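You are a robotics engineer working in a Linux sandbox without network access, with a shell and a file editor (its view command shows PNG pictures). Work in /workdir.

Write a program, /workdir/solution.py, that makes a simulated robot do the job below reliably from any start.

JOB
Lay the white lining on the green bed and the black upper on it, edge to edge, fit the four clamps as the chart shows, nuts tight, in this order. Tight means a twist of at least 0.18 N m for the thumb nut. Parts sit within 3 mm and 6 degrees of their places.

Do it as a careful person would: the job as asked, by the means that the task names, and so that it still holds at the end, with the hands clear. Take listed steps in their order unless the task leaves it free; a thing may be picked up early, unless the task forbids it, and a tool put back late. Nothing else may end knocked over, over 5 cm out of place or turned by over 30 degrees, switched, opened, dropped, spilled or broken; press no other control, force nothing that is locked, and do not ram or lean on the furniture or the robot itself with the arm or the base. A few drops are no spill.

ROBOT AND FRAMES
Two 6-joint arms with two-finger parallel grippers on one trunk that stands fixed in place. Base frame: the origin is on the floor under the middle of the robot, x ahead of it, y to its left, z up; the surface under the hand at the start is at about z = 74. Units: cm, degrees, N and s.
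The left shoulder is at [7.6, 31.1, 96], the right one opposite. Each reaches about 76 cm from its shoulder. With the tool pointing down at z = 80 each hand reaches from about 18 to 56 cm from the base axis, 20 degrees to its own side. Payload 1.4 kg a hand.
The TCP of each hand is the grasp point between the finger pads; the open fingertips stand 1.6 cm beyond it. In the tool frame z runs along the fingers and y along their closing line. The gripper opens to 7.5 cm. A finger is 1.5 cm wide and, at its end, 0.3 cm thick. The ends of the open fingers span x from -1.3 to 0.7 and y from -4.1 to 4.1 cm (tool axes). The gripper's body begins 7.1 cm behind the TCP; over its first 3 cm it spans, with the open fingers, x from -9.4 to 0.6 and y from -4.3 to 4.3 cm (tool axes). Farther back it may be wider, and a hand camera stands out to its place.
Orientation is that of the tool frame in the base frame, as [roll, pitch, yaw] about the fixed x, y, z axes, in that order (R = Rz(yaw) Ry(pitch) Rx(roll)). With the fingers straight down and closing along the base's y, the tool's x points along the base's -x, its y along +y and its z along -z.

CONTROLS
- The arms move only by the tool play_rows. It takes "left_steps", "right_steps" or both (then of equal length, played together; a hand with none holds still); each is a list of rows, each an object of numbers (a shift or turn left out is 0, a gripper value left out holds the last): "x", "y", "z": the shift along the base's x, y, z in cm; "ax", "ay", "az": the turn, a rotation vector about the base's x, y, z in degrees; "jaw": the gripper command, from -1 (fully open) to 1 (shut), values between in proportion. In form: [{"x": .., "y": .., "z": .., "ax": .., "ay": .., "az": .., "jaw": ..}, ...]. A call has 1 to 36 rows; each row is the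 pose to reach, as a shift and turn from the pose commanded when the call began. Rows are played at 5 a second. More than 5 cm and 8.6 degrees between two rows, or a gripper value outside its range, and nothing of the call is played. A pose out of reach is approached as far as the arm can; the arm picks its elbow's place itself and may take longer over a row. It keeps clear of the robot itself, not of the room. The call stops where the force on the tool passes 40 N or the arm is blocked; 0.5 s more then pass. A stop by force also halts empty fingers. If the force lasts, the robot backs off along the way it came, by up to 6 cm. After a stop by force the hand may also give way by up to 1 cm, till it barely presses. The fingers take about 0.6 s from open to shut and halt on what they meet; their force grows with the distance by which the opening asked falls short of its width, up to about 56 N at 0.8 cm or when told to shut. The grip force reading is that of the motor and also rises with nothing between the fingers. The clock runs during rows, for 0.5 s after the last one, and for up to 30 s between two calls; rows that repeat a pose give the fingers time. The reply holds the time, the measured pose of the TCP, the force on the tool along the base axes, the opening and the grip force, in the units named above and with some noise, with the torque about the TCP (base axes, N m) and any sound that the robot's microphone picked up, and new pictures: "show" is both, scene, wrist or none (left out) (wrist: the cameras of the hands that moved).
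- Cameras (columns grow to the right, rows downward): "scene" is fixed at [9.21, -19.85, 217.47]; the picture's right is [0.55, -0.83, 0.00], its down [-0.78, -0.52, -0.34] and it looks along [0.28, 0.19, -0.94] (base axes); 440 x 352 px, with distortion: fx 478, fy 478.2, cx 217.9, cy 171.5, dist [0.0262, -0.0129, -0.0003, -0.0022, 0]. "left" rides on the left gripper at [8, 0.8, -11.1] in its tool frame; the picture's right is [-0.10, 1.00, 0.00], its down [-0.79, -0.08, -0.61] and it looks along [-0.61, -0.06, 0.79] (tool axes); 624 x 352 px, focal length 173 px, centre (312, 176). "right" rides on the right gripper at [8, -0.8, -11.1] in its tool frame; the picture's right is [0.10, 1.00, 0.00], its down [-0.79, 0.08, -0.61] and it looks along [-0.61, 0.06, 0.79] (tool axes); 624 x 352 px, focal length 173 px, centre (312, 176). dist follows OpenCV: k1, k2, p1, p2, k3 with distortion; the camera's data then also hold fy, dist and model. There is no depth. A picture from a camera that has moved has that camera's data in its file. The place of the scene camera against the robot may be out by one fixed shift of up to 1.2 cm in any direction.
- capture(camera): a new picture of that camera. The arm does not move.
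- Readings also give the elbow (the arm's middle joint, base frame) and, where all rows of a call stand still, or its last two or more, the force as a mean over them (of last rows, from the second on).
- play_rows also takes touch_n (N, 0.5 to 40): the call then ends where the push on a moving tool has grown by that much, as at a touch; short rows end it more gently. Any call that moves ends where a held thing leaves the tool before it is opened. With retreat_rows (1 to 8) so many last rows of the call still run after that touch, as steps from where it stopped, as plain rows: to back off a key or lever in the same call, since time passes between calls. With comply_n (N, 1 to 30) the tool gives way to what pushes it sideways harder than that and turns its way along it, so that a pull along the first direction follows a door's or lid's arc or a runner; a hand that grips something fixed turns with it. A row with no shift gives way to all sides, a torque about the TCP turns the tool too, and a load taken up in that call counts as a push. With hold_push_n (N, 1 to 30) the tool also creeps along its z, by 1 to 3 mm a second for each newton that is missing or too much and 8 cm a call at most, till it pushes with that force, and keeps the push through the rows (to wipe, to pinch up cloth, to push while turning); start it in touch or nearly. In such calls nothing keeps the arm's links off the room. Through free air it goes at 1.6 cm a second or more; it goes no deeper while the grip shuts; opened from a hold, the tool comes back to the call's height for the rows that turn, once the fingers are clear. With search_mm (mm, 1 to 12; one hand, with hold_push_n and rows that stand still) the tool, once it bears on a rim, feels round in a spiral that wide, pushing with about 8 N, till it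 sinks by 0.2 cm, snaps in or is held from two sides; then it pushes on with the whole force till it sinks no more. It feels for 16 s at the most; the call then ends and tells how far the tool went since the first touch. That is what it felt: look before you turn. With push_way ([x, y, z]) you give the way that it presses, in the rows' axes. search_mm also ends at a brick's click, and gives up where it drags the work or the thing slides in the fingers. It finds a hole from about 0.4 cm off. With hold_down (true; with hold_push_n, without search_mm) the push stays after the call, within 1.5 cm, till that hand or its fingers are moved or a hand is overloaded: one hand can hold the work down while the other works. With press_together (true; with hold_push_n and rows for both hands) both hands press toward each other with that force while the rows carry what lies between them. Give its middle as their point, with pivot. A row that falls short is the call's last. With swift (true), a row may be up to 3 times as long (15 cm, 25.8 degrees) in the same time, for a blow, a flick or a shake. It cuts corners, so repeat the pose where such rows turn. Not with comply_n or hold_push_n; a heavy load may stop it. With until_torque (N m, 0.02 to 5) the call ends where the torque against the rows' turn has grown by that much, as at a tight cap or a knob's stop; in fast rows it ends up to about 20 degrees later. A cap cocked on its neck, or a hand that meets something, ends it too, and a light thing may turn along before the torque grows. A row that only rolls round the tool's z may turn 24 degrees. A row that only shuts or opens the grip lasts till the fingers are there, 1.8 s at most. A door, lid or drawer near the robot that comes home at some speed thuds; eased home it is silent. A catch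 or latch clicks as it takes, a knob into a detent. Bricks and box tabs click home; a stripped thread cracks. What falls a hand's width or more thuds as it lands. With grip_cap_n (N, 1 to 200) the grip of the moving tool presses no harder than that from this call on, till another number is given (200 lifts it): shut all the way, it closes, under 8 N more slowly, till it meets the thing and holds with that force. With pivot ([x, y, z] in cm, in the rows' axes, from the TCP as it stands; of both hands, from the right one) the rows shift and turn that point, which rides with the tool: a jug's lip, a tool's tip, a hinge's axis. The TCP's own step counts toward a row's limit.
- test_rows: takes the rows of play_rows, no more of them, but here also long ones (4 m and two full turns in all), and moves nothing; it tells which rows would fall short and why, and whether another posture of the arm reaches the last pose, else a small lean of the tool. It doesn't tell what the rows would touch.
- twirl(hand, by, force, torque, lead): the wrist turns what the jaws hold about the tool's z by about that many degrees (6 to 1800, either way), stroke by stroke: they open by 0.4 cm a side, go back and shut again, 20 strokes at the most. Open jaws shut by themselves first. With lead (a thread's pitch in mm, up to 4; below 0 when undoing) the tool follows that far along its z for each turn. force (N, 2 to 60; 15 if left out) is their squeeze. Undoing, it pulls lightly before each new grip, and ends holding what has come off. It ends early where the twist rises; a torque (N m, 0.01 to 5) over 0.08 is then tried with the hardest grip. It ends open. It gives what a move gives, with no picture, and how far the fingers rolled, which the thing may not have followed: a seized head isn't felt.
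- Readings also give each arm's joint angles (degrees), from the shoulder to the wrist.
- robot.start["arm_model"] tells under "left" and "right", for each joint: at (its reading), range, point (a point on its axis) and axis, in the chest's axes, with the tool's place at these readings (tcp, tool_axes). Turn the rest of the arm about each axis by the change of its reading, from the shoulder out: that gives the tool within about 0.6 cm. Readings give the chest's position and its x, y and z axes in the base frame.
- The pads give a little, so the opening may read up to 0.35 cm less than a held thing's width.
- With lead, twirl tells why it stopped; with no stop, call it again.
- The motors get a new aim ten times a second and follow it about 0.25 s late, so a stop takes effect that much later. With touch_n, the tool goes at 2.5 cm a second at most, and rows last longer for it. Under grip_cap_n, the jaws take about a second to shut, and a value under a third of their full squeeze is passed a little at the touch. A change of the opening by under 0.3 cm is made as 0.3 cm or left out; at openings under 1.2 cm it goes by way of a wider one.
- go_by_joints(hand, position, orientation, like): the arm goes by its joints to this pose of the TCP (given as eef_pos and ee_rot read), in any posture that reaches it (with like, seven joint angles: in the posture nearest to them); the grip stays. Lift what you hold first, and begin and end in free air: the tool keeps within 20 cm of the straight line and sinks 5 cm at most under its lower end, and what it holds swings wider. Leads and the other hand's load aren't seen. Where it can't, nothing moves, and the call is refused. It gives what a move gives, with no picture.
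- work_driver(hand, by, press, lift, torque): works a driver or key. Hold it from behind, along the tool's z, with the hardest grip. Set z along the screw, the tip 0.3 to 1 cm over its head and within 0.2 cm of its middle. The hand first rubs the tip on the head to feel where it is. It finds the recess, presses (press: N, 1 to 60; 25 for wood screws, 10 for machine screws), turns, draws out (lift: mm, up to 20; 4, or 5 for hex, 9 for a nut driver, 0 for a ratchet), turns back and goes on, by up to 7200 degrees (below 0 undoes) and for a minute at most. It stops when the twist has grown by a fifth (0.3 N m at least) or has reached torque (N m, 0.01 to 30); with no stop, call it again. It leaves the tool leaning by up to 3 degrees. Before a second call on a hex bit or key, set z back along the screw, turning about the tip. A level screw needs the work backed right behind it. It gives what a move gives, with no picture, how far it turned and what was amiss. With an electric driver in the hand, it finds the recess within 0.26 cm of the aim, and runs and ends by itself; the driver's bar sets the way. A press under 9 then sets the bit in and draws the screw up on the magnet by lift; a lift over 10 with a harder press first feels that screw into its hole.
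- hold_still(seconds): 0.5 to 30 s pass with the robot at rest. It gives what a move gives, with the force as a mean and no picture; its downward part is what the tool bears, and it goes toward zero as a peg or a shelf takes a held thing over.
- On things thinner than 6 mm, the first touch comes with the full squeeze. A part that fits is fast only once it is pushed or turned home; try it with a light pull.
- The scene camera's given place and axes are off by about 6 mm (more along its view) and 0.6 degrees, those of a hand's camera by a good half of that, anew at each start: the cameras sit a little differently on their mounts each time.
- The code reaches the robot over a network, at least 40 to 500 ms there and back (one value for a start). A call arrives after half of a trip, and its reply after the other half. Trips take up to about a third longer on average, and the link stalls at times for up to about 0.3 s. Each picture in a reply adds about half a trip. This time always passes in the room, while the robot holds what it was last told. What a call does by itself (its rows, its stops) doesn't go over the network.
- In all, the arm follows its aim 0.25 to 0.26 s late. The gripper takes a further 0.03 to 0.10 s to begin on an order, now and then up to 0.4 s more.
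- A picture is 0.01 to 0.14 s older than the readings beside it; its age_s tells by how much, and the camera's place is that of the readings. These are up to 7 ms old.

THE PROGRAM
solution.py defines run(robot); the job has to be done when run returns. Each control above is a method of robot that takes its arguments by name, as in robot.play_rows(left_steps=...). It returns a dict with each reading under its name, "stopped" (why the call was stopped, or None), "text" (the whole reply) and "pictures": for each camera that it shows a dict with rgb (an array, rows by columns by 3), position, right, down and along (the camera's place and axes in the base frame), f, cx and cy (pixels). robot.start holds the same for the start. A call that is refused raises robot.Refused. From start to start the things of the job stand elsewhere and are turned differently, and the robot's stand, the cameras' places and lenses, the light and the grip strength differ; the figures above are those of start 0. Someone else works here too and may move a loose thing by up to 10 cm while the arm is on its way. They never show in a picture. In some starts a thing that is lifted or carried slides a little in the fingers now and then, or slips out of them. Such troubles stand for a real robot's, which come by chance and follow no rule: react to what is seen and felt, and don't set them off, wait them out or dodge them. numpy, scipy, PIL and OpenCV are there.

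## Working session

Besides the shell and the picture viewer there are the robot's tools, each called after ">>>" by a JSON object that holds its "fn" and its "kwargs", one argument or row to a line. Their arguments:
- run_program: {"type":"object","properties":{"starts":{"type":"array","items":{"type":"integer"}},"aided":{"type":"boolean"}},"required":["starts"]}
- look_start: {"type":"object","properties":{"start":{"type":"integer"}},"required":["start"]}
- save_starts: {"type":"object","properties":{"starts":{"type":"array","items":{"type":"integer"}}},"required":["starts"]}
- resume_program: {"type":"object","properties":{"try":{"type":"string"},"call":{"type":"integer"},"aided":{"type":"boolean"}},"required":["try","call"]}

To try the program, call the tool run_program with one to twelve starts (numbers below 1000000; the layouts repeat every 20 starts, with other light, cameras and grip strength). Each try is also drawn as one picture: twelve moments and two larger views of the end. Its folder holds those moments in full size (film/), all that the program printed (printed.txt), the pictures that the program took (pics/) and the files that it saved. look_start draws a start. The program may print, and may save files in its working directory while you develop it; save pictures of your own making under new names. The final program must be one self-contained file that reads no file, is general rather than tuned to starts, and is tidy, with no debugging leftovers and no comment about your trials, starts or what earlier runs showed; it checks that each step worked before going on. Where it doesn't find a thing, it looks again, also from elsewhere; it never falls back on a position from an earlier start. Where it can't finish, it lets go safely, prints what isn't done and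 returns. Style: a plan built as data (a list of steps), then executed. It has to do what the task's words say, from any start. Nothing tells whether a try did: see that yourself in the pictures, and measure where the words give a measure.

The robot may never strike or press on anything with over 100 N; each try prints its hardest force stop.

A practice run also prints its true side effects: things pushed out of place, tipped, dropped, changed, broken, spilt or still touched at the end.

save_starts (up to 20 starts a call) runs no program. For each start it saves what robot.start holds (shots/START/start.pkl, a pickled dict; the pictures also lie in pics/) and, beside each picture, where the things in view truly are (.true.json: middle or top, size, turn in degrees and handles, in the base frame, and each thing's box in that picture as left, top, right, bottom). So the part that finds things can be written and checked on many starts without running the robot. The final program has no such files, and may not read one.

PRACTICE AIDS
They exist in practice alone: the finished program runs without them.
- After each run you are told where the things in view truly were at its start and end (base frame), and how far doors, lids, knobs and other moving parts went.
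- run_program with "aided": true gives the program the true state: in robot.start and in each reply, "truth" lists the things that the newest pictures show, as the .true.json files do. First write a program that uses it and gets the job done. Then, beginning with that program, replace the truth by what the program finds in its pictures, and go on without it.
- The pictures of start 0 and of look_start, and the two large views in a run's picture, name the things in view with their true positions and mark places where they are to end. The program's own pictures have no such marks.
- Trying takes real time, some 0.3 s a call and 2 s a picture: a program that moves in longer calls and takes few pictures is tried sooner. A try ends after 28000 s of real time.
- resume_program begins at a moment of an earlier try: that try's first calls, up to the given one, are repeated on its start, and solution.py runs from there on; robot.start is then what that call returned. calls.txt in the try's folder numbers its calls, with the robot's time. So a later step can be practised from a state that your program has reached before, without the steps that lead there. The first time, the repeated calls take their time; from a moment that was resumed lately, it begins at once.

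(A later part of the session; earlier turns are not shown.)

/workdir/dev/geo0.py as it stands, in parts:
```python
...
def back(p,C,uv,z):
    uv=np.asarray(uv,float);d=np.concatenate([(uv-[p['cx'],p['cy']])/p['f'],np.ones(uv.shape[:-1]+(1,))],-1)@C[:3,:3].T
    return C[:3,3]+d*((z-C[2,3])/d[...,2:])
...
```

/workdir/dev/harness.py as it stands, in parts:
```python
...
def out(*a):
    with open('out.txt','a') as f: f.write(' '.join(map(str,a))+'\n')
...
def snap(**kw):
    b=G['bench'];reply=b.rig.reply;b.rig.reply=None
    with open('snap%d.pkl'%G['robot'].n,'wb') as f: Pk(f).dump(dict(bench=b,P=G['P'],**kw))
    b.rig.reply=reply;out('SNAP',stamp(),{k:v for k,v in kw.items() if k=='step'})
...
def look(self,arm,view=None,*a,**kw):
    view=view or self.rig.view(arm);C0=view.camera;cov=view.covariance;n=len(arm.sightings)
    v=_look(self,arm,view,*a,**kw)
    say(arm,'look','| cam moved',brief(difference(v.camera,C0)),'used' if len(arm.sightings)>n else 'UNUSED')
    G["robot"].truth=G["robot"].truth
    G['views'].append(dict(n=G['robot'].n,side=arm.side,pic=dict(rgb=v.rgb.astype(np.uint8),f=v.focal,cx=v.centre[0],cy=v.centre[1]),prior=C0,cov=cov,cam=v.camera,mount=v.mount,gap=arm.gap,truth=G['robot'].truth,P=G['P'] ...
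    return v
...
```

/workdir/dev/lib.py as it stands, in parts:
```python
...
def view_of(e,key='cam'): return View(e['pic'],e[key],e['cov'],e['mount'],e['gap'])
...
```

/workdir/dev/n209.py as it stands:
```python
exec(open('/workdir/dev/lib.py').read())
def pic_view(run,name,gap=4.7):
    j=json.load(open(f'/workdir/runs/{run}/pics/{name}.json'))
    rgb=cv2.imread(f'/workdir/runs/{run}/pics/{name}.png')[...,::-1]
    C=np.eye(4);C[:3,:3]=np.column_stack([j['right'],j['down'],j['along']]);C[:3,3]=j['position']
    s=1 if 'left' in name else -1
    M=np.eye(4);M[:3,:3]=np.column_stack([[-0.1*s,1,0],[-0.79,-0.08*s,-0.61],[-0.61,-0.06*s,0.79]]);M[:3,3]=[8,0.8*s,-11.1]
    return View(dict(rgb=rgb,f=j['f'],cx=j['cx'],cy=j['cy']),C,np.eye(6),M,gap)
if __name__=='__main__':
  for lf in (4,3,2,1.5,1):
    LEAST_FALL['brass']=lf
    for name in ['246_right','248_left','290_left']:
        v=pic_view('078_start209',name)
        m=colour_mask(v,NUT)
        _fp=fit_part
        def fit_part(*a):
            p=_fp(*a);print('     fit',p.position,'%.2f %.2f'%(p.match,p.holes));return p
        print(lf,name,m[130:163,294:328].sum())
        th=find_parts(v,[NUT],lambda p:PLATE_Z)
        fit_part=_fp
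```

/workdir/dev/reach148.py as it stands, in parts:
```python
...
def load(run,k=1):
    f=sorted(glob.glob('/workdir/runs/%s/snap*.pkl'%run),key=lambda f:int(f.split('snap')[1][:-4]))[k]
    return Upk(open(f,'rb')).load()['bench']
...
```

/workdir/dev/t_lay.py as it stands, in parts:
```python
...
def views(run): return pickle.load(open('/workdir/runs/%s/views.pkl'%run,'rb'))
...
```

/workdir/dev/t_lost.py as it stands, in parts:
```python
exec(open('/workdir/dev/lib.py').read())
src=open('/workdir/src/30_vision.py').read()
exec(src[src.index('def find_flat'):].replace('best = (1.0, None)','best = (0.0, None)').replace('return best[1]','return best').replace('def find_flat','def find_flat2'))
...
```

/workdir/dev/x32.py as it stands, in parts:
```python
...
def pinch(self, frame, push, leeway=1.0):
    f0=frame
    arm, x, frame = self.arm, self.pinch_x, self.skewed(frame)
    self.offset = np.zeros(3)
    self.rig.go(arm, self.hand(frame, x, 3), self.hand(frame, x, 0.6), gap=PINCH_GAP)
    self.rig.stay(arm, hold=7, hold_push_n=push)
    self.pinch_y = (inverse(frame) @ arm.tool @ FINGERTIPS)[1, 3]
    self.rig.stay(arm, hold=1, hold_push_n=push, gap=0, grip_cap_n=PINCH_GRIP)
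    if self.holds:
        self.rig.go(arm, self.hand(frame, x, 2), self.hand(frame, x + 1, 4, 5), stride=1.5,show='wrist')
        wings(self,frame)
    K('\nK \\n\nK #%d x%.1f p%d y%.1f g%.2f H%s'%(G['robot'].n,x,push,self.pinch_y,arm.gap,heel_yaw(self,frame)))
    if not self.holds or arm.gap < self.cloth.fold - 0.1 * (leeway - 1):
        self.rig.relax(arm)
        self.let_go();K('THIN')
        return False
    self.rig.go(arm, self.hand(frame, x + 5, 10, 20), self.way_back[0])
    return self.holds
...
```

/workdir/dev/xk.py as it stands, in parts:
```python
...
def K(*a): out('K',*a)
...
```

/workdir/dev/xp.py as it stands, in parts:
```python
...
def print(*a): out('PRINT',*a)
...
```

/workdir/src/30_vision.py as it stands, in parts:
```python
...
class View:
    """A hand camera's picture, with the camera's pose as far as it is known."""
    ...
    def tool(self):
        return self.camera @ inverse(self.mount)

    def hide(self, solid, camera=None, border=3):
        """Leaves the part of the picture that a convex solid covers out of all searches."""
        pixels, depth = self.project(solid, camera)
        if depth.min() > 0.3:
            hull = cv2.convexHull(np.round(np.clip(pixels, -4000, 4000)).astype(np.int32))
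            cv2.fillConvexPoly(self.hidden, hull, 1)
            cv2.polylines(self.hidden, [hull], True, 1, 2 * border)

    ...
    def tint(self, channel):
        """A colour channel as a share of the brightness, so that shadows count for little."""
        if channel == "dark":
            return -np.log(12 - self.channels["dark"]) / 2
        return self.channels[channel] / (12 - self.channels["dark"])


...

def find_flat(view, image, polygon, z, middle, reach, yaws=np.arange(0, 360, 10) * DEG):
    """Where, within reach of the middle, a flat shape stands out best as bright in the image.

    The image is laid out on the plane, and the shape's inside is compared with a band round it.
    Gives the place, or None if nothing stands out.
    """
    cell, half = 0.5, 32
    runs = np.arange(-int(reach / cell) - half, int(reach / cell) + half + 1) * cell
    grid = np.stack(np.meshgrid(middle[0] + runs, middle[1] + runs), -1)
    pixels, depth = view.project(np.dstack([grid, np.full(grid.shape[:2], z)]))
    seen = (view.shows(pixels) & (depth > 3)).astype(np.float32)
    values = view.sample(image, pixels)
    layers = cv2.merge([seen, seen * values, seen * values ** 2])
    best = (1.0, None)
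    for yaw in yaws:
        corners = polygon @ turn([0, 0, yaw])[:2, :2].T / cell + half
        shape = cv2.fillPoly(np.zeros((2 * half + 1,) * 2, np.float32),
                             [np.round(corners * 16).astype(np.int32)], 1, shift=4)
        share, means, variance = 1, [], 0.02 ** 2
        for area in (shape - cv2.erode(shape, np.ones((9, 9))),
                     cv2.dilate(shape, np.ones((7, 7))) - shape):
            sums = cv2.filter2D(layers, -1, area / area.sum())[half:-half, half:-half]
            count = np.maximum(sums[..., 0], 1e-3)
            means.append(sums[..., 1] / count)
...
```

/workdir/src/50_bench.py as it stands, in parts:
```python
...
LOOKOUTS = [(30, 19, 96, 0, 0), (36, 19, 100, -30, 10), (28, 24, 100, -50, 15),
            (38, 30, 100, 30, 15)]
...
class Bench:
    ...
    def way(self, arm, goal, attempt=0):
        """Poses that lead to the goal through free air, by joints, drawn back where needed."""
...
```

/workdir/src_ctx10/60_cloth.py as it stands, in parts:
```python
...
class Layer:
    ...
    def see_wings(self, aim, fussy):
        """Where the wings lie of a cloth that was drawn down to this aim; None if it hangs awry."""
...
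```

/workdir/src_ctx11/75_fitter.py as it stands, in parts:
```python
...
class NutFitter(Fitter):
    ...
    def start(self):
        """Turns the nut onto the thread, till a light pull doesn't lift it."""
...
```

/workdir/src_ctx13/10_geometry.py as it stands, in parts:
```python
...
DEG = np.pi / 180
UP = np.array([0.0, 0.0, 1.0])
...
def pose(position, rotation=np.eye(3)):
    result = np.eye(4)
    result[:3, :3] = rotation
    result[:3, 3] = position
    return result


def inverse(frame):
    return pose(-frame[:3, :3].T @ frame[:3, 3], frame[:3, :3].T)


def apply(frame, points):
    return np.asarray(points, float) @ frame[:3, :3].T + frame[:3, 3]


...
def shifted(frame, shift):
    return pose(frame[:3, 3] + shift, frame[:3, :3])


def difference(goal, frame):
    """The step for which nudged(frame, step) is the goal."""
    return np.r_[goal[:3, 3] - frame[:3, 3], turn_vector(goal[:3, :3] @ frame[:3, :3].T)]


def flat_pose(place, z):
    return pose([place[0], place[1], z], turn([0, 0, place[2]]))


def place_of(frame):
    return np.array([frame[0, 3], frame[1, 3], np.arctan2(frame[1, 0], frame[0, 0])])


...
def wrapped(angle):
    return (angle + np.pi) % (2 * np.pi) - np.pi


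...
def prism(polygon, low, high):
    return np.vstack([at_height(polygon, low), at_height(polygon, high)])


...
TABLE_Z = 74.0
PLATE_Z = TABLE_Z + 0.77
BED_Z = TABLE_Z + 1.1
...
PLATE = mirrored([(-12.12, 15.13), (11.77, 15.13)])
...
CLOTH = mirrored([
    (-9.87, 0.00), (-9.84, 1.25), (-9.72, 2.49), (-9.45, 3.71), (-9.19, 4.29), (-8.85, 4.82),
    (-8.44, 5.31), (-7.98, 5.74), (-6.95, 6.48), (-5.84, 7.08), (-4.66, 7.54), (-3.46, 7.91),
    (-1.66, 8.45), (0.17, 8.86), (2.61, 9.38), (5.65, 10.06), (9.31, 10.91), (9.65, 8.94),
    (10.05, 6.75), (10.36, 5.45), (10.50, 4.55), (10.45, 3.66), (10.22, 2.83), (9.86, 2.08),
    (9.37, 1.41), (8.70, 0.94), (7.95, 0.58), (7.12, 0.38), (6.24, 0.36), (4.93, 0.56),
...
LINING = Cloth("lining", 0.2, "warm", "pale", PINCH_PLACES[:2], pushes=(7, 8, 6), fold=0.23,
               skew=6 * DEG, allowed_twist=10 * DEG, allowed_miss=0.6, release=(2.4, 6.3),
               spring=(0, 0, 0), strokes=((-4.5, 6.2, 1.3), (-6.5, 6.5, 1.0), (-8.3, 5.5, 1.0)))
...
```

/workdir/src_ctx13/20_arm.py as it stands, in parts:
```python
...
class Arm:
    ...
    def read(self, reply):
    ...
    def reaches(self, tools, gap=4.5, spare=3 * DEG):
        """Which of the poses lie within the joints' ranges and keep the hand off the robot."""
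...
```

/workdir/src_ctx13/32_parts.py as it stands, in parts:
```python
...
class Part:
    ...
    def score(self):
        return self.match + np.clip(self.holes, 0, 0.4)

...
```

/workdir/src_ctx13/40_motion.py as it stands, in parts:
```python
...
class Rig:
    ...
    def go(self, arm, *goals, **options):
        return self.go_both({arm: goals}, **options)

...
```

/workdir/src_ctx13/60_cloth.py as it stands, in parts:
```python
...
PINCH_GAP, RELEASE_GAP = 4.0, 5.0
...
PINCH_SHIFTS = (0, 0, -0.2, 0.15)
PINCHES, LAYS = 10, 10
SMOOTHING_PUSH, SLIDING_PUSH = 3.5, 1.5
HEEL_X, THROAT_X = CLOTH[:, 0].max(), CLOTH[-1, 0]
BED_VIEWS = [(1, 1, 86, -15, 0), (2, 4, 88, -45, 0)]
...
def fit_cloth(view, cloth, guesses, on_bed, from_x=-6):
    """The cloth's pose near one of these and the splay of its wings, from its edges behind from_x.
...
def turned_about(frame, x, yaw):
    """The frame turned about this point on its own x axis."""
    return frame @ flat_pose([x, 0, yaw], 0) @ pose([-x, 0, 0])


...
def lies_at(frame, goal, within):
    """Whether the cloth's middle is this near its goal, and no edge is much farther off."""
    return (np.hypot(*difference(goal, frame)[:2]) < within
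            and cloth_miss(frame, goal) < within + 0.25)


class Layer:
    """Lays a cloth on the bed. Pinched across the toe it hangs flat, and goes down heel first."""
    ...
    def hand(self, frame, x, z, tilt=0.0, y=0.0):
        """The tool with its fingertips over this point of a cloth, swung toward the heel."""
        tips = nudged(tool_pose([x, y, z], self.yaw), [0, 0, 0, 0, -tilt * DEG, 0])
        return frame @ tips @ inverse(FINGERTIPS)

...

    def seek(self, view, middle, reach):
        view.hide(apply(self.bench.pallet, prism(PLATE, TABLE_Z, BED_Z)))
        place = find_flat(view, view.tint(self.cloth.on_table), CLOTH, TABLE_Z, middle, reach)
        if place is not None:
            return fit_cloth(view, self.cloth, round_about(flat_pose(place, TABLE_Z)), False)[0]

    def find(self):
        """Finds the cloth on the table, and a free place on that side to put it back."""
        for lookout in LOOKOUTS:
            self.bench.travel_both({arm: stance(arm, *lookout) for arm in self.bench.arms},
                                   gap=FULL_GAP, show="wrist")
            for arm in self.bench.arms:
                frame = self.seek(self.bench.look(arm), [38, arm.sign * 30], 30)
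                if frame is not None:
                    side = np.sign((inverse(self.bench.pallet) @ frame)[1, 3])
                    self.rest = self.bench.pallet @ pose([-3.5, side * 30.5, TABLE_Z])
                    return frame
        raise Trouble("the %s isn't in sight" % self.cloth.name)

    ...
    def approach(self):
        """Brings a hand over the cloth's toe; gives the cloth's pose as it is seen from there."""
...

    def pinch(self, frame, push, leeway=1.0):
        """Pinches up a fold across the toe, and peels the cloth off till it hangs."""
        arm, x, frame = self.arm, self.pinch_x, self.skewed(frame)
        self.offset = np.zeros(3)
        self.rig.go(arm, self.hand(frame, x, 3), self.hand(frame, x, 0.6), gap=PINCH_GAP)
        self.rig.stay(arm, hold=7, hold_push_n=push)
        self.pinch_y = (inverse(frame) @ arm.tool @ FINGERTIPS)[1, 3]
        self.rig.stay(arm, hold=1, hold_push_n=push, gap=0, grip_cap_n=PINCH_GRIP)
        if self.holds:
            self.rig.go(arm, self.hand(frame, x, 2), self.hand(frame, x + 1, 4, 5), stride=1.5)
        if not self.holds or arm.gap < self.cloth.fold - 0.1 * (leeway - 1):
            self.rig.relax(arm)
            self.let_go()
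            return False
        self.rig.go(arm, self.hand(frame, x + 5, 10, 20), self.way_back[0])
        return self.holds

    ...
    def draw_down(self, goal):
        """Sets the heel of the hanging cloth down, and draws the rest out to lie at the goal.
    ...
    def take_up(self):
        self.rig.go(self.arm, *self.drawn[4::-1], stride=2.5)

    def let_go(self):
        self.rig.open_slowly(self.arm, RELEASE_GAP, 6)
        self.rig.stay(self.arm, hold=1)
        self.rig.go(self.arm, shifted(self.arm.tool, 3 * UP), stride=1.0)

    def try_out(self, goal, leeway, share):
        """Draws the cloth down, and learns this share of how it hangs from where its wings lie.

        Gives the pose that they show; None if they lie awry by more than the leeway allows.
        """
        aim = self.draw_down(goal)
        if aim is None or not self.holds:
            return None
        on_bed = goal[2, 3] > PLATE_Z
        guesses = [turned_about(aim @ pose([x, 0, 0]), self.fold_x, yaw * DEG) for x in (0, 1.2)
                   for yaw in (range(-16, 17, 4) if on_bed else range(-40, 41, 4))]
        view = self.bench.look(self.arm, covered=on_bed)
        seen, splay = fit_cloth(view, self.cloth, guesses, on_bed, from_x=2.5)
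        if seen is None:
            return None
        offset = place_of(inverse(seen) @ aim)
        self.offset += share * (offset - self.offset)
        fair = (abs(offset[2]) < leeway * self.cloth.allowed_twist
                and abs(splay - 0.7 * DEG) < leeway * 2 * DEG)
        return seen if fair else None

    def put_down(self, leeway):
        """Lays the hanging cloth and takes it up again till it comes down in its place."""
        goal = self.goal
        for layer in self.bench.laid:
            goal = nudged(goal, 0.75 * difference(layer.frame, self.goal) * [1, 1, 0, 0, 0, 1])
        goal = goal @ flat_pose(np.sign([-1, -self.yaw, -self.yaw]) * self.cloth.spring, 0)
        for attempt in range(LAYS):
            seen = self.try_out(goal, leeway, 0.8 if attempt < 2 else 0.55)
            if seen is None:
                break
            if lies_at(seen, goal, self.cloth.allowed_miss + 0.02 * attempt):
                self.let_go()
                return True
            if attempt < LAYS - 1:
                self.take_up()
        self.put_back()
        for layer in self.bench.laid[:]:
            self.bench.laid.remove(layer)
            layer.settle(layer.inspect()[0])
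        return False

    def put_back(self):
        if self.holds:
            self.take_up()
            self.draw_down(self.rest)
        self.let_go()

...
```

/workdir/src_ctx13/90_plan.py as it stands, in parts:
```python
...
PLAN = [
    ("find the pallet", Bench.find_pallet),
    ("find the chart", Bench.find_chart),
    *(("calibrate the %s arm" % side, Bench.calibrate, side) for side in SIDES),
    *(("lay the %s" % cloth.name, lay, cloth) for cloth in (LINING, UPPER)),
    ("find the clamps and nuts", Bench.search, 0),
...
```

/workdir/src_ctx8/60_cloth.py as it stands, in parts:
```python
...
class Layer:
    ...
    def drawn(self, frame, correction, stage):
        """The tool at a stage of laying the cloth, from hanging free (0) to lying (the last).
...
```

View /tmp/m.png

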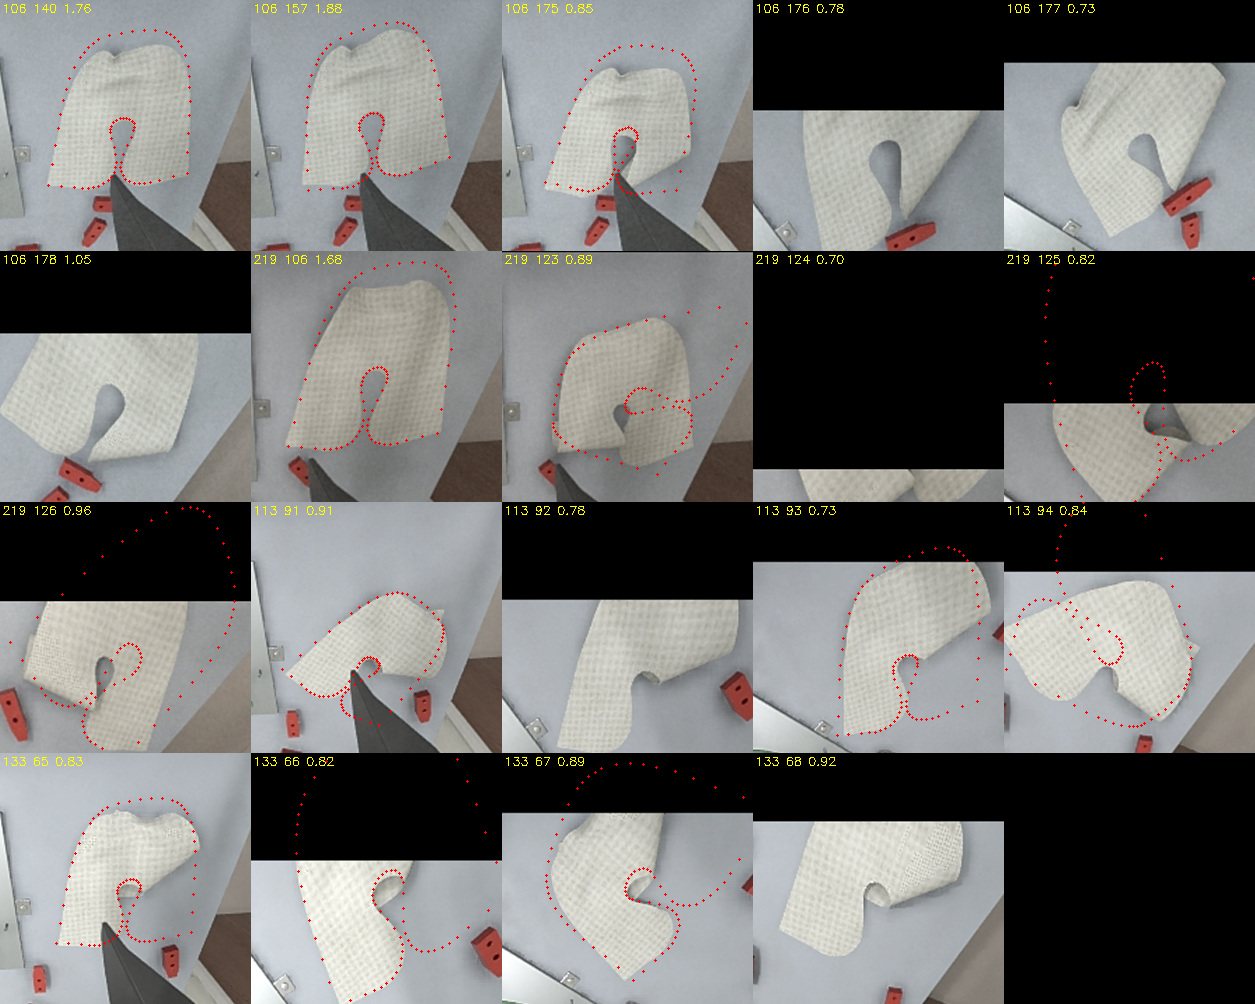

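```bash
cd /workdir; cat > solution.py <<'E'
def run(robot):
    r = robot.capture(camera="left")
    print({k: v for k, v in robot.start.items() if k in ("left_eef_pos", "left_finger_gap", "left_ee_rot")})
    print([t for t in r.get("truth", []) if "lining" in t["name"]])
E
cat > dev/t_219.py <<'E'
exec(open('/workdir/dev/n209.py').read().split("if __name__")[0])
V=pickle.load(open('/workdir/runs/080_start219/views.pkl','rb'))
e=[e for e in V if e['n']==27][0]
a=pic_view('080_start219','038_left');b=pic_view('079_start219','038_left')
print(a.camera[:3,3],b.camera[:3,3])
cam=e['cam']@inverse(a.camera)@b.camera
v=View(dict(e['pic'],rgb=b.rgb),cam,e['cov'],e['mount'],0.27)
f=[e for e in V if e['n']==23][0]['frame']
for vv in (view_of(e),v):
    g=[turned_about(f@pose([x,0,0]),-3.1,y*DEG) for x in (0,1.2) for y in range(-40,41,4)]
    s,sp=fit_cloth(vv,LINING,g,False,2.5)
    print(None if s is None else (place_of(s)/[1,1,DEG],sp/DEG))
E
python3 dev/t_219.py; sed -n 15,30p runs/079_start219/calls.txt | tr '\n' ';'
```

```text
[23.75 43.51 93.04] [23.75 43.35 93.09]
(array([29.79, 36.02, -3.88]), np.float64(0.7999999999999989))
(array([ 29.68,  35.72, -10.95]), np.float64(0.7999999999999989))
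15 50.4 s play_rows;16 54.1 s play_rows;17 57.5 s play_rows;18 60.7 s play_rows;19 64.9 s play_rows;20 66.2 s play_rows;21 68.4 s play_rows;22 72.3 s play_rows;23 73.8 s play_rows;24 76.0 s play_rows;25 77.4 s play_rows;26 78.5 s play_rows;27 82.3 s play_rows;28 85.0 s play_rows;29 86.6 s play_rows;30 87.7 s play_rows;
```

>>> {"fn": "resume_program", "kwargs": {
  "try": "079_start219",
  "call": 41,
  "aided": true
}}

```text
start 219: the program ran to its end; ended at 116 s after 1 calls; force stops 0; side effects: junior lining is still touched; picture: runs/081_start219/film.png
truly, at the start (base frame, cm): junior lining middle [30.2, 36.0, 74.1], its own corners [[38.5, 25.1, 74.1], [38.5, 46.9, 74.1], [20.4, 40.8, 74.1], [20.4, 31.2, 74.1]], 100% lying open; junior upper middle [30.2, -27.0, 74.2], its own corners [[38.5, -37.9, 74.2], [38.5, -16.1, 74.2], [20.4, -22.2, 74.2], [20.4, -31.8, 74.2]], 100% lying open; finger clamp middle [43.6, 27.4, 74.8], turned -140.0 degrees; finger clamp middle [66.9, 32.6, 74.8], turned 85.0 degrees; finger clamp middle [53.2, 32.0, 74.8], turned 73.0 degrees; finger clamp middle [49.8, 16.8, 74.8], turned -128.0 degrees; thumb nut middle [53.4, -37.0, 74.7], turned -170.0 degrees; thumb nut middle [50.0, -4.0, 74.7], turned -149.0 degrees; thumb nut middle [43.2, -23.2, 74.7], turned 151.0 degrees; thumb nut middle [49.3, -18.6, 74.7], turned -90.0 degrees; left insole middle [29.4, -48.7, 75.2], turned -90.0 degrees; left midsole middle [29.4, -58.5, 74.7], turned -90.0 degrees; side pad middle [44.5, -48.5, 74.4], turned -90.0 degrees; ball pad middle [44.5, -54.0, 74.4], turned -90.0 degrees; heel cushion middle [44.5, -60.0, 74.4], turned -90.0 degrees; left outsole middle [29.4, -69.0, 74.5], turned -90.0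 degrees
truly, at the end (base frame, cm): junior lining middle [30.4, 37.6, 75.9], its own corners [[41.2, 29.5, 74.1], [31.6, 51.6, 74.7], [23.4, 37.3, 79.1], [24.1, 31.3, 79.4]], 91% lying open; junior upper middle [30.2, -27.0, 74.2], its own corners [[38.5, -37.9, 74.2], [38.5, -16.1, 74.2], [20.4, -22.2, 74.2], [20.4, -31.8, 74.2]], 100% lying open; finger clamp middle [43.6, 27.4, 74.8], turned -140.0 degrees; finger clamp middle [66.9, 32.6, 74.8], turned 85.0 degrees; finger clamp middle [53.2, 32.0, 74.8], turned 73.0 degrees; finger clamp middle [49.8, 16.8, 74.8], turned -128.0 degrees; thumb nut middle [53.4, -37.0, 74.7], turned -170.0 degrees; thumb nut middle [50.0, -4.0, 74.7], turned -149.0 degrees; thumb nut middle [43.2, -23.2, 74.7], turned 151.0 degrees; thumb nut middle [49.3, -18.6, 74.7], turned -90.0 degrees; left insole middle [29.4, -48.7, 75.2], turned -90.0 degrees; left midsole middle [29.4, -58.5, 74.7], turned -90.0 degrees; side pad middle [44.5, -48.5, 74.4], turned -90.0 degrees; ball pad middle [44.5, -54.0, 74.4], turned -90.0 degrees; heel cushion middle [44.5, -60.0, 74.4], turned -90.0 degrees; left outsole middle [29.4, -69.0, 74.5], turned -90.0 degrees
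{'left_eef_pos': [24.3, 35.1, 79.69], 'left_ee_rot': [174.9, -1.5, 82.3], 'left_finger_gap': 0.24}
[{'name': 'junior lining', 'centre': [30.4, 37.6, 75.9], 'corners': [[30.1, 50.0, 75.1], [24.1, 31.3, 79.4], [41.2, 29.5, 74.1], [31.6, 51.6, 74.6]], 'top_z': 80.9, 'own_corners': [[41.2, 29.5, 74.1], [31.6, 51.6, 74.6], [23.4, 37.3, 79.1], [24.1, 31.3, 79.4]], 'lies_open': 0.91}]
```

```bash
cd /workdir; cp final_v2.py solution.py; ls runs/081*/pics
```

```text
059_left.json
059_left.png
```

```bash
cd /workdir; cat > dev/t_gate.py <<'E'
exec(open('/workdir/dev/lib.py').read())
for f in sorted(glob.glob('/workdir/runs/080*/views.pkl')):
    V=pickle.load(open(f,'rb'));line=[]
    for e in V:
        if 'frame' not in e: continue
        v=view_of(e);fr=e['frame']
        t=[t for t in e['truth'] if 'lining' in t['name']][0];c=np.array(t['own_corners']);d=c[1]-c[0]
        W=e['pallet']@inverse(flat_pose(e['P'],0))
        H=wrapped(place_of(W@flat_pose([0,0,np.arctan2(d[1],d[0])-np.pi/2],0))[2]-place_of(fr)[2])/DEG
        t0=time.process_time()
        g=[turned_about(fr@pose([x,0,0]),e['px']+2,y*DEG) for x in (-2,) for y in range(-28,29,4)]
        s,sp=fit_cloth(v,LINING,g,False,2.5)
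        line.append('%d:%.0f/%s'%(e['n'],H,'None' if s is None else '%.0f,s%.1f'%(difference(s,fr)[5]/DEG,sp/DEG)))
    print(f.split('/')[-2],' '.join(line),'%.1fs'%(time.process_time()-t0))
E
python3 dev/t_gate.py
```

```text
080_start106 23:-3/-4,s-0.4 41:-2/-2,s-0.4 59:-1/-1,s-0.4 76:-0/-1,s-0.4 93:1/-0,s-0.4 110:-5/-6,s-0.4 128:1/0,s1.2 146:-3/-3,s-0.0 163:1/-0,s0.8 0.1s
080_start113 23:-4/-4,s-0.8 41:-2/-3,s-0.8 57:-4/-5,s-0.4 74:-1/-2,s-0.4 91:-1/-2,s-0.4 109:-5/-6,s-0.4 126:3/2,s0.8 143:-3/-4,s-0.0 161:-6/-6,s-0.0 179:-5/-5,s-0.0 196:-5/-6,s-0.8 0.1s
080_start133 23:-3/-4,s-0.0 39:-3/-4,s-0.4 56:-4/-5,s-0.4 73:-4/-5,s0.4 91:-3/-4,s1.2 109:-24/-23,s3.2 120:2/2,s-0.8 167:1/1,s-0.8 185:-0/-1,s0.4 0.1s
080_start134 23:-2/-3,s-0.4 40:-4/-4,s-0.4 57:-5/-5,s-0.4 75:-1/-2,s-0.0 91:-4/-5,s-0.0 107:-2/-3,s0.4 124:-2/-2,s1.2 141:-4/-5,s-0.0 158:-4/-5,s-0.4 174:-1/-3,s2.0 191:-19/-20,s-0.8 209:-24/-24,s-0.0 0.1s
080_start137 23:-3/-3,s-0.4 41:-1/-2,s-0.4 59:-0/-1,s-0.4 77:-0/-2,s-0.4 95:-5/-6,s0.4 112:-3/-3,s-0.4 129:-6/-6,s0.4 147:0/-1,s-0.8 165:-3/-4,s-0.0 182:-7/-7,s-0.8 198:-0/-1,s2.4 0.1s
080_start219 23:-2/-3,s-0.8 40:-2/-2,s-0.8 58:2/1,s-0.0 76:5/4,s0.4 94:-3/-4,s0.4 112:5/5,s0.4 0.1s
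```

```bash
cd /workdir; cp -r src src_ctx13b; grep -n "def reaches" -A14 src/20_arm.py; python3 - <<'E'
def sub(f,a,b):
    s=open(f).read();assert s.count(a)==1,(f,a,s.count(a));open(f,'w').write(s.replace(a,b))
f='src/60_cloth.py'
sub('src/30_vision.py','''def find_flat(view, image, polygon, z, middle, reach, yaws=np.arange(0, 360, 10) * DEG):
''','''def find_flat(view, image, polygon, z, middle, reach, least=1.0):
''')
sub('src/30_vision.py','''    Gives the place, or None if nothing stands out.
''','''    Gives the place, or None if nothing stands out by the least score.
''')
sub('src/30_vision.py','''    best = (1.0, None)
    for yaw in yaws:
''','''    best = (least, None)
    for yaw in np.arange(0, 360, 10) * DEG:
''')
sub(f,'''    def seek(self, view, middle, reach):
        view.hide(apply(self.bench.pallet, prism(PLATE, TABLE_Z, BED_Z)))
        place = find_flat(view, view.tint(self.cloth.on_table), CLOTH, TABLE_Z, middle, reach)
''','''    def seek(self, view, middle, reach, least=1.0):
        view.hide(apply(self.bench.pallet, prism(PLATE, TABLE_Z, BED_Z)))
        place = find_flat(view, view.tint(self.cloth.on_table), CLOTH, TABLE_Z, middle, reach,
                          least)
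''')
sub(f,'''        """Finds the cloth on the table, and a free place on that side to put it back."""
        for lookout in LOOKOUTS:
''','''        """Finds the cloth on the table, and a free place on that side to put it back.

        On a second round of the lookouts, one with a wing folded under will do.
        """
        for least, lookout in itertools.product((1.0, 0.65), LOOKOUTS):
''')
sub(f,'''[38, arm.sign * 30], 30)
''','''[38, arm.sign * 30], 30, least)
''')
sub(f,'''    def pinch(self, frame, push, leeway=1.0):
''','''    def see_wings(self, frame):
        """The held cloth's pose near this frame and its splay, by the wings that lie; or Nones."""
        on_bed = frame[2, 3] > PLATE_Z
        guesses = [turned_about(frame @ pose([x, 0, 0]), self.fold_x, yaw * DEG) for x in (0, 1.2)
                   for yaw in (range(-16, 17, 4) if on_bed else range(-40, 41, 4))]
        view = self.bench.look(self.arm, covered=on_bed)
        return fit_cloth(view, self.cloth, guesses, on_bed, from_x=2.5)

    def is_askew(self, frame, leeway):
        """Whether the fold just pinched up is too thin, or has spun the cloth round."""
        if self.arm.gap < self.cloth.fold - 0.1 * (leeway - 1):
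            return True
        seen, _ = self.see_wings(frame @ pose([-PINCH_GAP / 2, 0, 0]))
        return seen is not None and abs(difference(seen, frame)[5]) > leeway * LARGEST_SPIN

    def lift(self, *way):
        """Lifts the cloth along this way, and on up if the arm can, so that no corner trails."""
        top = shifted(way[-1], 3 * UP)
        self.rig.go(self.arm, *way, *[top] * self.arm.reaches(top[None], 0).sum(), stride=2.5)

    def pinch(self, frame, push, leeway=1.0):
''')
sub(f,'''self.hand(frame, x + 1, 4, 5), stride=1.5)
        if not self.holds or arm.gap < self.cloth.fold - 0.1 * (leeway - 1):
''','''self.hand(frame, x + 1, 4, 5), stride=1.5,
                        show="wrist")
        if not self.holds or self.is_askew(frame, leeway):
''')
sub(f,'''        self.rig.go(arm, self.hand(frame, x + 5, 10, 20), self.way_back[0])
''','''        self.lift(self.hand(frame, x + 5, 10, 20), self.way_back[0])
''')
sub(f,'''        self.rig.go(self.arm, *self.drawn[4::-1], stride=2.5)
''','''        self.lift(*self.drawn[4::-1])
''')
sub(f,'''        on_bed = goal[2, 3] > PLATE_Z
        guesses = [turned_about(aim @ pose([x, 0, 0]), self.fold_x, yaw * DEG) for x in (0, 1.2)
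                   for yaw in (range(-16, 17, 4) if on_bed else range(-40, 41, 4))]
        view = self.bench.look(self.arm, covered=on_bed)
        seen, splay = fit_cloth(view, self.cloth, guesses, on_bed, from_x=2.5)
''','''        seen, splay = self.see_wings(aim)
''')
sub(f,'''        for attempt in range(LAYS):
            seen = self.try_out(goal, leeway, 0.8 if attempt < 2 else 0.55)
            if seen is None:
                break
            if lies_at(seen, goal, self.cloth.allowed_miss + 0.02 * attempt):
''','''        awry = 0
        for attempt in range(LAYS):
            seen = self.try_out(goal, leeway, 0.8 if attempt < 2 else 0.55)
            awry += seen is None
            if awry == 2 or not self.holds:
                break
            if seen is not None and lies_at(seen, goal, self.cloth.allowed_miss + 0.02 * attempt):
''')
sub(f,'''        if self.holds:
            self.take_up()
            self.draw_down(self.rest)
        self.let_go()
''','''        """Lays the cloth on the table, and does so again while a wing comes down folded."""
        for _ in range(3):
            if not self.holds:
                break
            self.take_up()
            if self.try_out(self.rest, 3, 0.9) is not None:
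                break
        self.let_go()
''')
sub(f,'''PINCHES, LAYS = 10, 10
''','''PINCHES, LAYS = 10, 10
LARGEST_SPIN = 13 * DEG
''')
E
cat > dev/x33.py <<'E'
WALL=1000
_sw=Layer.see_wings
def sw(s,frame):
    r=_sw(s,frame)
    if s.arm.tool[2,3]<frame[2,3]+6.5 and s.offset is not None and not s.offset.any(): K('H%s'%('none' if r[0] is None else '%.0f'%(difference(r[0],frame)[5]/DEG)))
    return r
Layer.see_wings=sw
E
cat > dev/x34.py <<'E'
def experiment(b,st):
    if st.get('step',-1)<0:
        for name,action,*a in PLAN[:4]: action(b,*a)
        snap(step=3)
    s=Layer(b,LINING)
    for attempt in range(14):
        s.shift = PINCH_SHIFTS[attempt % len(PINCH_SHIFTS)]
        frame = s.approach()
        if not s.pinch(frame, s.cloth.pushes[attempt % 3], 1): continue
        s.try_out(frame,1,0.9);s.put_back()
E
python3 build.py && python3 -c "import solution" && awk 'length>100' solution.py; python3 build.py 99 dev/harness.py dev/xc.py dev/xp.py dev/xk.py dev/x33.py dev/x34.py; sed -i 's/^WALL=1000/WALL=1500/' solution.py
```

```text
200:    def reaches(self, tools, gap=4.5, spare=3 * DEG):
201-        """Which of the poses lie within the joints' ranges and keep the hand off the robot."""
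202-        joints = self.postures(tools).reshape(-1, 6)
203-        good = self.margin(joints) > spare
204-        hand = np.tile(apply(self.reference_tool, hand_points(gap)), (good.sum(), 1, 1))
205-        for k in range(5, -1, -1):
206-            angles = (joints[good, k] - self.reference[k])[:, None, None]
207-            arms = hand - self.points[k]
208-            across = cross(self.axes[k], arms)
209-            hand += np.sin(angles) * across + (1 - np.cos(angles)) * cross(self.axes[k], across)
210-        beside = np.linalg.norm((hand - self.points[0])[..., :2], axis=-1) > SHOULDER_RADIUS
211-        good[good] = ((np.abs(hand) > TRUNK).any(2)
212-                      & (beside | (hand[..., 2] > SHOULDER_TOP))).all(1)
213-        return good.reshape(tools.shape[:-2])
214-
```

>>> {"fn": "run_program", "kwargs": {
  "starts": [219,106,133,137,134],
  "aided": true
}}

```text
start 219: the program ran to its end; ended at 592 s after 234 calls; force stops 0; side effects: none; picture: runs/082_start219/film.png
truly, at the start (base frame, cm): junior lining middle [30.2, 36.0, 74.1], its own corners [[38.5, 25.1, 74.1], [38.5, 46.9, 74.1], [20.4, 40.8, 74.1], [20.4, 31.2, 74.1]], 100% lying open; junior upper middle [30.2, -27.0, 74.2], its own corners [[38.5, -37.9, 74.2], [38.5, -16.1, 74.2], [20.4, -22.2, 74.2], [20.4, -31.8, 74.2]], 100% lying open; finger clamp middle [43.6, 27.4, 74.8], turned -140.0 degrees; finger clamp middle [66.9, 32.6, 74.8], turned 85.0 degrees; finger clamp middle [53.2, 32.0, 74.8], turned 73.0 degrees; finger clamp middle [49.8, 16.8, 74.8], turned -128.0 degrees; thumb nut middle [53.4, -37.0, 74.7], turned -170.0 degrees; thumb nut middle [50.0, -4.0, 74.7], turned -149.0 degrees; thumb nut middle [43.2, -23.2, 74.7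], turned 151.0 degrees; thumb nut middle [49.3, -18.6, 74.7], turned -90.0 degrees; left insole middle [29.4, -48.7, 75.2], turned -90.0 degrees; left midsole middle [29.4, -58.5, 74.7], turned -90.0 degrees; side pad middle [44.5, -48.5, 74.4], turned -90.0 degrees; ball pad middle [44.5, -54.0, 74.4], turned -90.0 degrees; heel cushion middle [44.5, -60.0, 74.4], turned -90.0 degrees; left outsole middle [29.4, -69.0, 74.5], turned -90.0 degrees
truly, at the end (base frame, cm): junior lining middle [31.2, 35.5, 74.2], its own corners [[38.5, 24.2, 74.1], [39.7, 46.4, 74.1], [22.1, 39.7, 74.4], [21.6, 31.3, 74.8]], 100% lying open; junior upper middle [30.2, -27.0, 74.2], its own corners [[38.5, -37.9, 74.2], [38.5, -16.1, 74.2], [20.4, -22.2, 74.2], [20.4, -31.8, 74.2]], 100% lying open; finger clamp middle [43.6, 27.4, 74.8], turned -140.0 degrees; finger clamp middle [66.9, 32.6, 74.8], turned 85.0 degrees; finger clamp middle [53.2, 32.0, 74.8], turned 73.0 degrees; finger clamp middle [49.8, 16.8, 74.8], turned -128.0 degrees; thumb nut middle [53.4, -37.0, 74.7], turned -170.0 degrees; thumb nut middle [50.0, -4.0, 74.7], turned -149.0 degrees; thumb nut middle [43.2, -23.2, 74.7], turned 151.0 degrees; thumb nut middle [49.3, -18.6, 74.7], turned -90.0 degrees; left insole middle [29.4, -48.7, 75.2], turned -90.0 degrees; left midsole middle [29.4, -58.5, 74.7], turned -90.0 degrees; side pad middle [44.5, -48.5, 74.4], turned -90.0 degrees; ball pad middle [44.5, -54.0, 74.4], turned -90.0 degrees; heel cushion middle [44.5, -60.0, 74.4], turned -90.0 degrees; left outsole middle [29.4, -69.0, 74.5], turned -90.0 degrees

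start 106: the program ran to its end; ended at 414 s after 153 calls; force stops 0; side effects: none; picture: runs/082_start106/film.png
truly, at the start (base frame, cm): junior lining middle [35.2, 31.0, 74.1], its own corners [[43.5, 20.1, 74.1], [43.5, 41.9, 74.1], [25.4, 35.8, 74.1], [25.4, 26.2, 74.1]], 100% lying open; junior upper middle [35.2, -32.0, 74.2], its own corners [[43.5, -42.9, 74.2], [43.5, -21.1, 74.2], [25.4, -27.2, 74.2], [25.4, -36.8, 74.2]], 100% lying open; finger clamp middle [54.3, 26.6, 74.8], turned 153.0 degrees; finger clamp middle [56.5, 4.0, 74.8], turned 73.0 degrees; finger clamp middle [48.0, 29.6, 74.8], turned -98.0 degrees; finger clamp middle [58.1, 13.2, 74.8], turned 94.0 degrees; thumb nut middle [62.1, -36.5, 74.7], turned -95.0 degrees; thumb nut middle [54.3, -10.9, 74.7], turned -20.0 degrees; thumb nut middle [58.5, -28.2, 74.7], turned 129.0 degrees; thumb nut middle [53.5, -28.3, 74.7], turned -175.0 degrees; left insole middle [34.3, -53.7, 75.2], turned -90.0 degrees; left midsole middle [34.3, -63.5, 74.7], turned -90.0 degrees; side pad middle [49.5, -53.5, 74.4], turned -90.0 degrees; ball pad middle [49.5, -59.0, 74.4], turned -90.0 degrees; left outsole middle [34.3, -74.0, 74.5], turned -90.0 degrees; heel cushion middle [49.5, -65.0, 74.4], turned -90.0 degrees
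truly, at the end (base frame, cm): junior lining middle [36.4, 29.1, 75.3], its own corners [[42.7, 17.7, 74.1], [33.7, 26.4, 74.9], [29.9, 36.3, 76.8], [28.4, 29.1, 75.9]], 77% lying open; junior upper middle [35.2, -32.0, 74.2], its own corners [[43.5, -42.9, 74.2], [43.5, -21.1, 74.2], [25.4, -27.2, 74.2], [25.4, -36.8, 74.2]], 100% lying open; finger clamp middle [54.3, 26.6, 74.8], turned 153.0 degrees; finger clamp middle [56.5, 4.0, 74.8], turned 73.0 degrees; finger clamp middle [48.0, 29.6, 74.8], turned -98.0 degrees; finger clamp middle [58.1, 13.2, 74.8], turned 94.0 degrees; thumb nut middle [62.1, -36.5, 74.7], turned -95.0 degrees; thumb nut middle [54.3, -10.9, 74.7], turned -20.0 degrees; thumb nut middle [58.5, -28.2, 74.7], turned 129.0 degrees; thumb nut middle [53.5, -28.3, 74.7], turned -175.0 degrees; left insole middle [34.3, -53.7, 75.2], turned -90.0 degrees; side pad middle [49.5, -53.5, 74.4], turned -90.0 degrees; ball pad middle [49.5, -59.0, 74.4], turned -90.0 degrees; shank middle [55.7, -59.0, 75.2], turned 0.0 degrees; shank rest middle [55.7, -59.0, 74.5], turned -90.0 degrees; left midsole middle [34.3, -63.5, 74.7], turned -90.0 degrees

start 133: the program ran to its end; ended at 647 s after 223 calls; force stops 0; side effects: junior lining is still touched; picture: runs/082_start133/film.png
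truly, at the start (base frame, cm): junior lining middle [35.2, 31.0, 74.1], its own corners [[43.5, 20.1, 74.1], [43.5, 41.9, 74.1], [25.4, 35.8, 74.1], [25.4, 26.2, 74.1]], 100% lying open; junior upper middle [35.2, -32.0, 74.2], its own corners [[43.5, -42.9, 74.2], [43.5, -21.1, 74.2], [25.4, -27.2, 74.2], [25.4, -36.8, 74.2]], 100% lying open; finger clamp middle [61.6, 16.7, 74.8], turned -113.0 degrees; finger clamp middle [51.9, 17.1, 74.8], turned -1.0 degrees; finger clamp middle [49.8, 39.9, 74.8], turned -165.0 degrees; finger clamp middle [68.2, 36.2, 74.8], turned -119.0 degrees; thumb nut middle [54.5, -29.5, 74.7], turned -25.0 degrees; thumb nut middle [54.3, -3.7, 74.7], turned 148.0 degrees; thumb nut middle [55.3, -11.3, 74.7], turned 120.0 degrees; thumb nut middle [45.9, -21.2, 74.7], turned -119.0 degrees; chart middle [71.9, -9.6, 87.3], turned -92.0 degrees
truly, at the end (base frame, cm): junior lining middle [45.1, 30.7, 83.8], its own corners [[44.5, 20.6, 77.2], [43.3, 37.6, 74.1], [41.0, 33.3, 88.2], [42.0, 28.7, 89.3]], 30% lying open; junior upper middle [35.2, -32.0, 74.2], its own corners [[43.5, -42.9, 74.2], [43.5, -21.1, 74.2], [25.4, -27.2, 74.2], [25.4, -36.8, 74.2]], 100% lying open; finger clamp middle [61.6, 16.7, 74.8], turned -113.0 degrees; finger clamp middle [51.9, 17.1, 74.8], turned -1.0 degrees; finger clamp middle [49.8, 39.9, 74.8], turned -165.0 degrees; finger clamp middle [68.2, 36.2, 74.8], turned -119.0 degrees; thumb nut middle [54.5, -29.5, 74.7], turned -25.0 degrees; thumb nut middle [54.3, -3.7, 74.7], turned 148.0 degrees; thumb nut middle [55.3, -11.3, 74.7], turned 120.0 degrees; thumb nut middle [45.9, -21.2, 74.7], turned -119.0 degrees; left insole middle [34.4, -53.6, 75.2], turned -90.0 degrees;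 left midsole middle [34.4, -63.4, 74.7], turned -90.0 degrees; side pad middle [49.5, -53.5, 74.4], turned -90.0 degrees; ball pad middle [49.5, -59.0, 74.4], turned -90.0 degrees; left outsole middle [34.4, -73.9, 74.5], turned -90.0 degrees; heel cushion middle [49.5, -65.0, 74.4], turned -90.0 degrees

start 137: the program ran to its end; ended at 420 s after 149 calls; force stops 0; side effects: none; picture: runs/082_start137/film.png
truly, at the start (base frame, cm): junior lining middle [35.2, 31.0, 74.1], its own corners [[43.5, 20.1, 74.1], [43.5, 41.9, 74.1], [25.4, 35.8, 74.1], [25.4, 26.2, 74.1]], 100% lying open; junior upper middle [35.2, -32.0, 74.2], its own corners [[43.5, -42.9, 74.2], [43.5, -21.1, 74.2], [25.4, -27.2, 74.2], [25.4, -36.8, 74.2]], 100% lying open; finger clamp middle [50.0, 40.6, 74.8], turned -50.0 degrees; finger clamp middle [59.7, 29.0, 74.8], turned -117.0 degrees; finger clamp middle [49.3, 31.7, 74.8], turned -29.0 degrees; finger clamp middle [52.2, 16.3, 74.8], turned -42.0 degrees; thumb nut middle [64.4, -30.1, 74.7], turned 100.0 degrees; thumb nut middle [47.3, -29.7, 74.7], turned -73.0 degrees; thumb nut middle [52.5, -7.3, 74.7], turned -39.0 degrees; thumb nut middle [49.7, -21.0, 74.7], turned -24.0 degrees; chart middle [69.6, 0.6, 87.3], turned -81.0 degrees
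truly, at the end (base frame, cm): junior lining middle [36.4, 29.4, 74.9], its own corners [[46.5, 19.2, 74.1], [26.3, 31.4, 74.1], [31.1, 34.2, 78.2], [30.1, 27.7, 74.5]], 76% lying open; junior upper middle [35.2, -32.0, 74.2], its own corners [[43.5, -42.9, 74.2], [43.5, -21.1, 74.2], [25.4, -27.2, 74.2], [25.4, -36.8, 74.2]], 100% lying open; finger clamp middle [50.0, 40.6, 74.8], turned -50.0 degrees; finger clamp middle [59.7, 29.0, 74.8], turned -117.0 degrees; finger clamp middle [49.3, 31.7, 74.8], turned -29.0 degrees; finger clamp middle [52.2, 16.3, 74.8], turned -42.0 degrees; thumb nut middle [64.4, -30.1, 74.7], turned 100.0 degrees; thumb nut middle [47.3, -29.7, 74.7], turned -73.0 degrees; thumb nut middle [52.5, -7.3, 74.7], turned -39.0 degrees; thumb nut middle [49.7, -21.0, 74.7], turned -24.0 degrees; left insole middle [34.3, -53.7, 75.2], turned -90.0 degrees; side pad middle [49.5, -53.5, 74.4], turned -90.0 degrees; ball pad middle [49.5, -59.0, 74.4], turned -90.0 degrees; left midsole middle [34.3, -63.5, 74.7], turned -90.0 degrees; shank middle [55.7, -59.0, 75.2], turned 0.0 degrees; shank rest middle [55.7, -59.0, 74.5], turned -90.0 degrees

start 134: the program ran to its end; ended at 443 s after 160 calls; force stops 0; side effects: none; picture: runs/082_start134/film.png
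truly, at the start (base frame, cm): junior lining middle [30.2, 31.0, 74.1], its own corners [[38.5, 20.1, 74.1], [38.5, 41.9, 74.1], [20.4, 35.8, 74.1], [20.4, 26.2, 74.1]], 100% lying open; junior upper middle [30.2, -32.0, 74.2], its own corners [[38.5, -42.9, 74.2], [38.5, -21.1, 74.2], [20.4, -27.2, 74.2], [20.4, -36.8, 74.2]], 100% lying open; finger clamp middle [53.9, 24.4, 74.8], turned 5.0 degrees; finger clamp middle [63.4, 24.7, 74.8], turned 124.0 degrees; finger clamp middle [47.5, -5.0, 74.8], turned -3.0 degrees; finger clamp middle [43.9, 25.9, 74.8], turned 118.0 degrees; thumb nut middle [43.0, -45.1, 74.7], turned 62.0 degrees; thumb nut middle [64.4, -31.8, 74.7], turned -97.0 degrees; thumb nut middle [49.1, -33.7, 74.7], turned -24.0 degrees; thumb nut middle [42.2, -22.1, 74.7], turned -128.0 degrees; left insole middle [29.3, -53.7, 75.2], turned -90.0 degrees; insole rest middle [29.3, -53.7, 74.5], turned -90.0 degrees; chart middle [64.8, -2.9, 87.3], turned -82.0 degrees; side pad middle [44.5, -53.5, 74.4], turned -90.0 degrees
truly, at the end (base frame, cm): junior lining middle [31.8, 30.4, 75.0], its own corners [[38.4, 19.0, 74.1], [32.3, 32.1, 74.6], [24.1, 36.2, 74.1], [22.2, 28.4, 74.1]], 90% lying open; junior upper middle [30.2, -32.0, 74.2], its own corners [[38.5, -42.9, 74.2], [38.5, -21.1, 74.2], [20.4, -27.2, 74.2], [20.4, -36.8, 74.2]], 100% lying open; finger clamp middle [53.9, 24.4, 74.8], turned 5.0 degrees; finger clamp middle [63.4, 24.7, 74.8], turned 124.0 degrees; finger clamp middle [47.5, -5.0, 74.8], turned -3.0 degrees; finger clamp middle [43.9, 25.9, 74.8], turned 118.0 degrees; thumb nut middle [43.0, -45.1, 74.7], turned 62.0 degrees; thumb nut middle [64.4, -31.8, 74.7], turned -97.0 degrees; thumb nut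 middle [49.1, -33.7, 74.7], turned -24.0 degrees; thumb nut middle [42.2, -22.1, 74.7], turned -128.0 degrees; chart middle [64.8, -2.9, 87.3], turned -82.0 degrees; left insole middle [29.3, -53.7, 75.2], turned -90.0 degrees; insole rest middle [29.3, -53.7, 74.5], turned -90.0 degrees; side pad middle [44.5, -53.5, 74.4], turned -90.0 degrees
```

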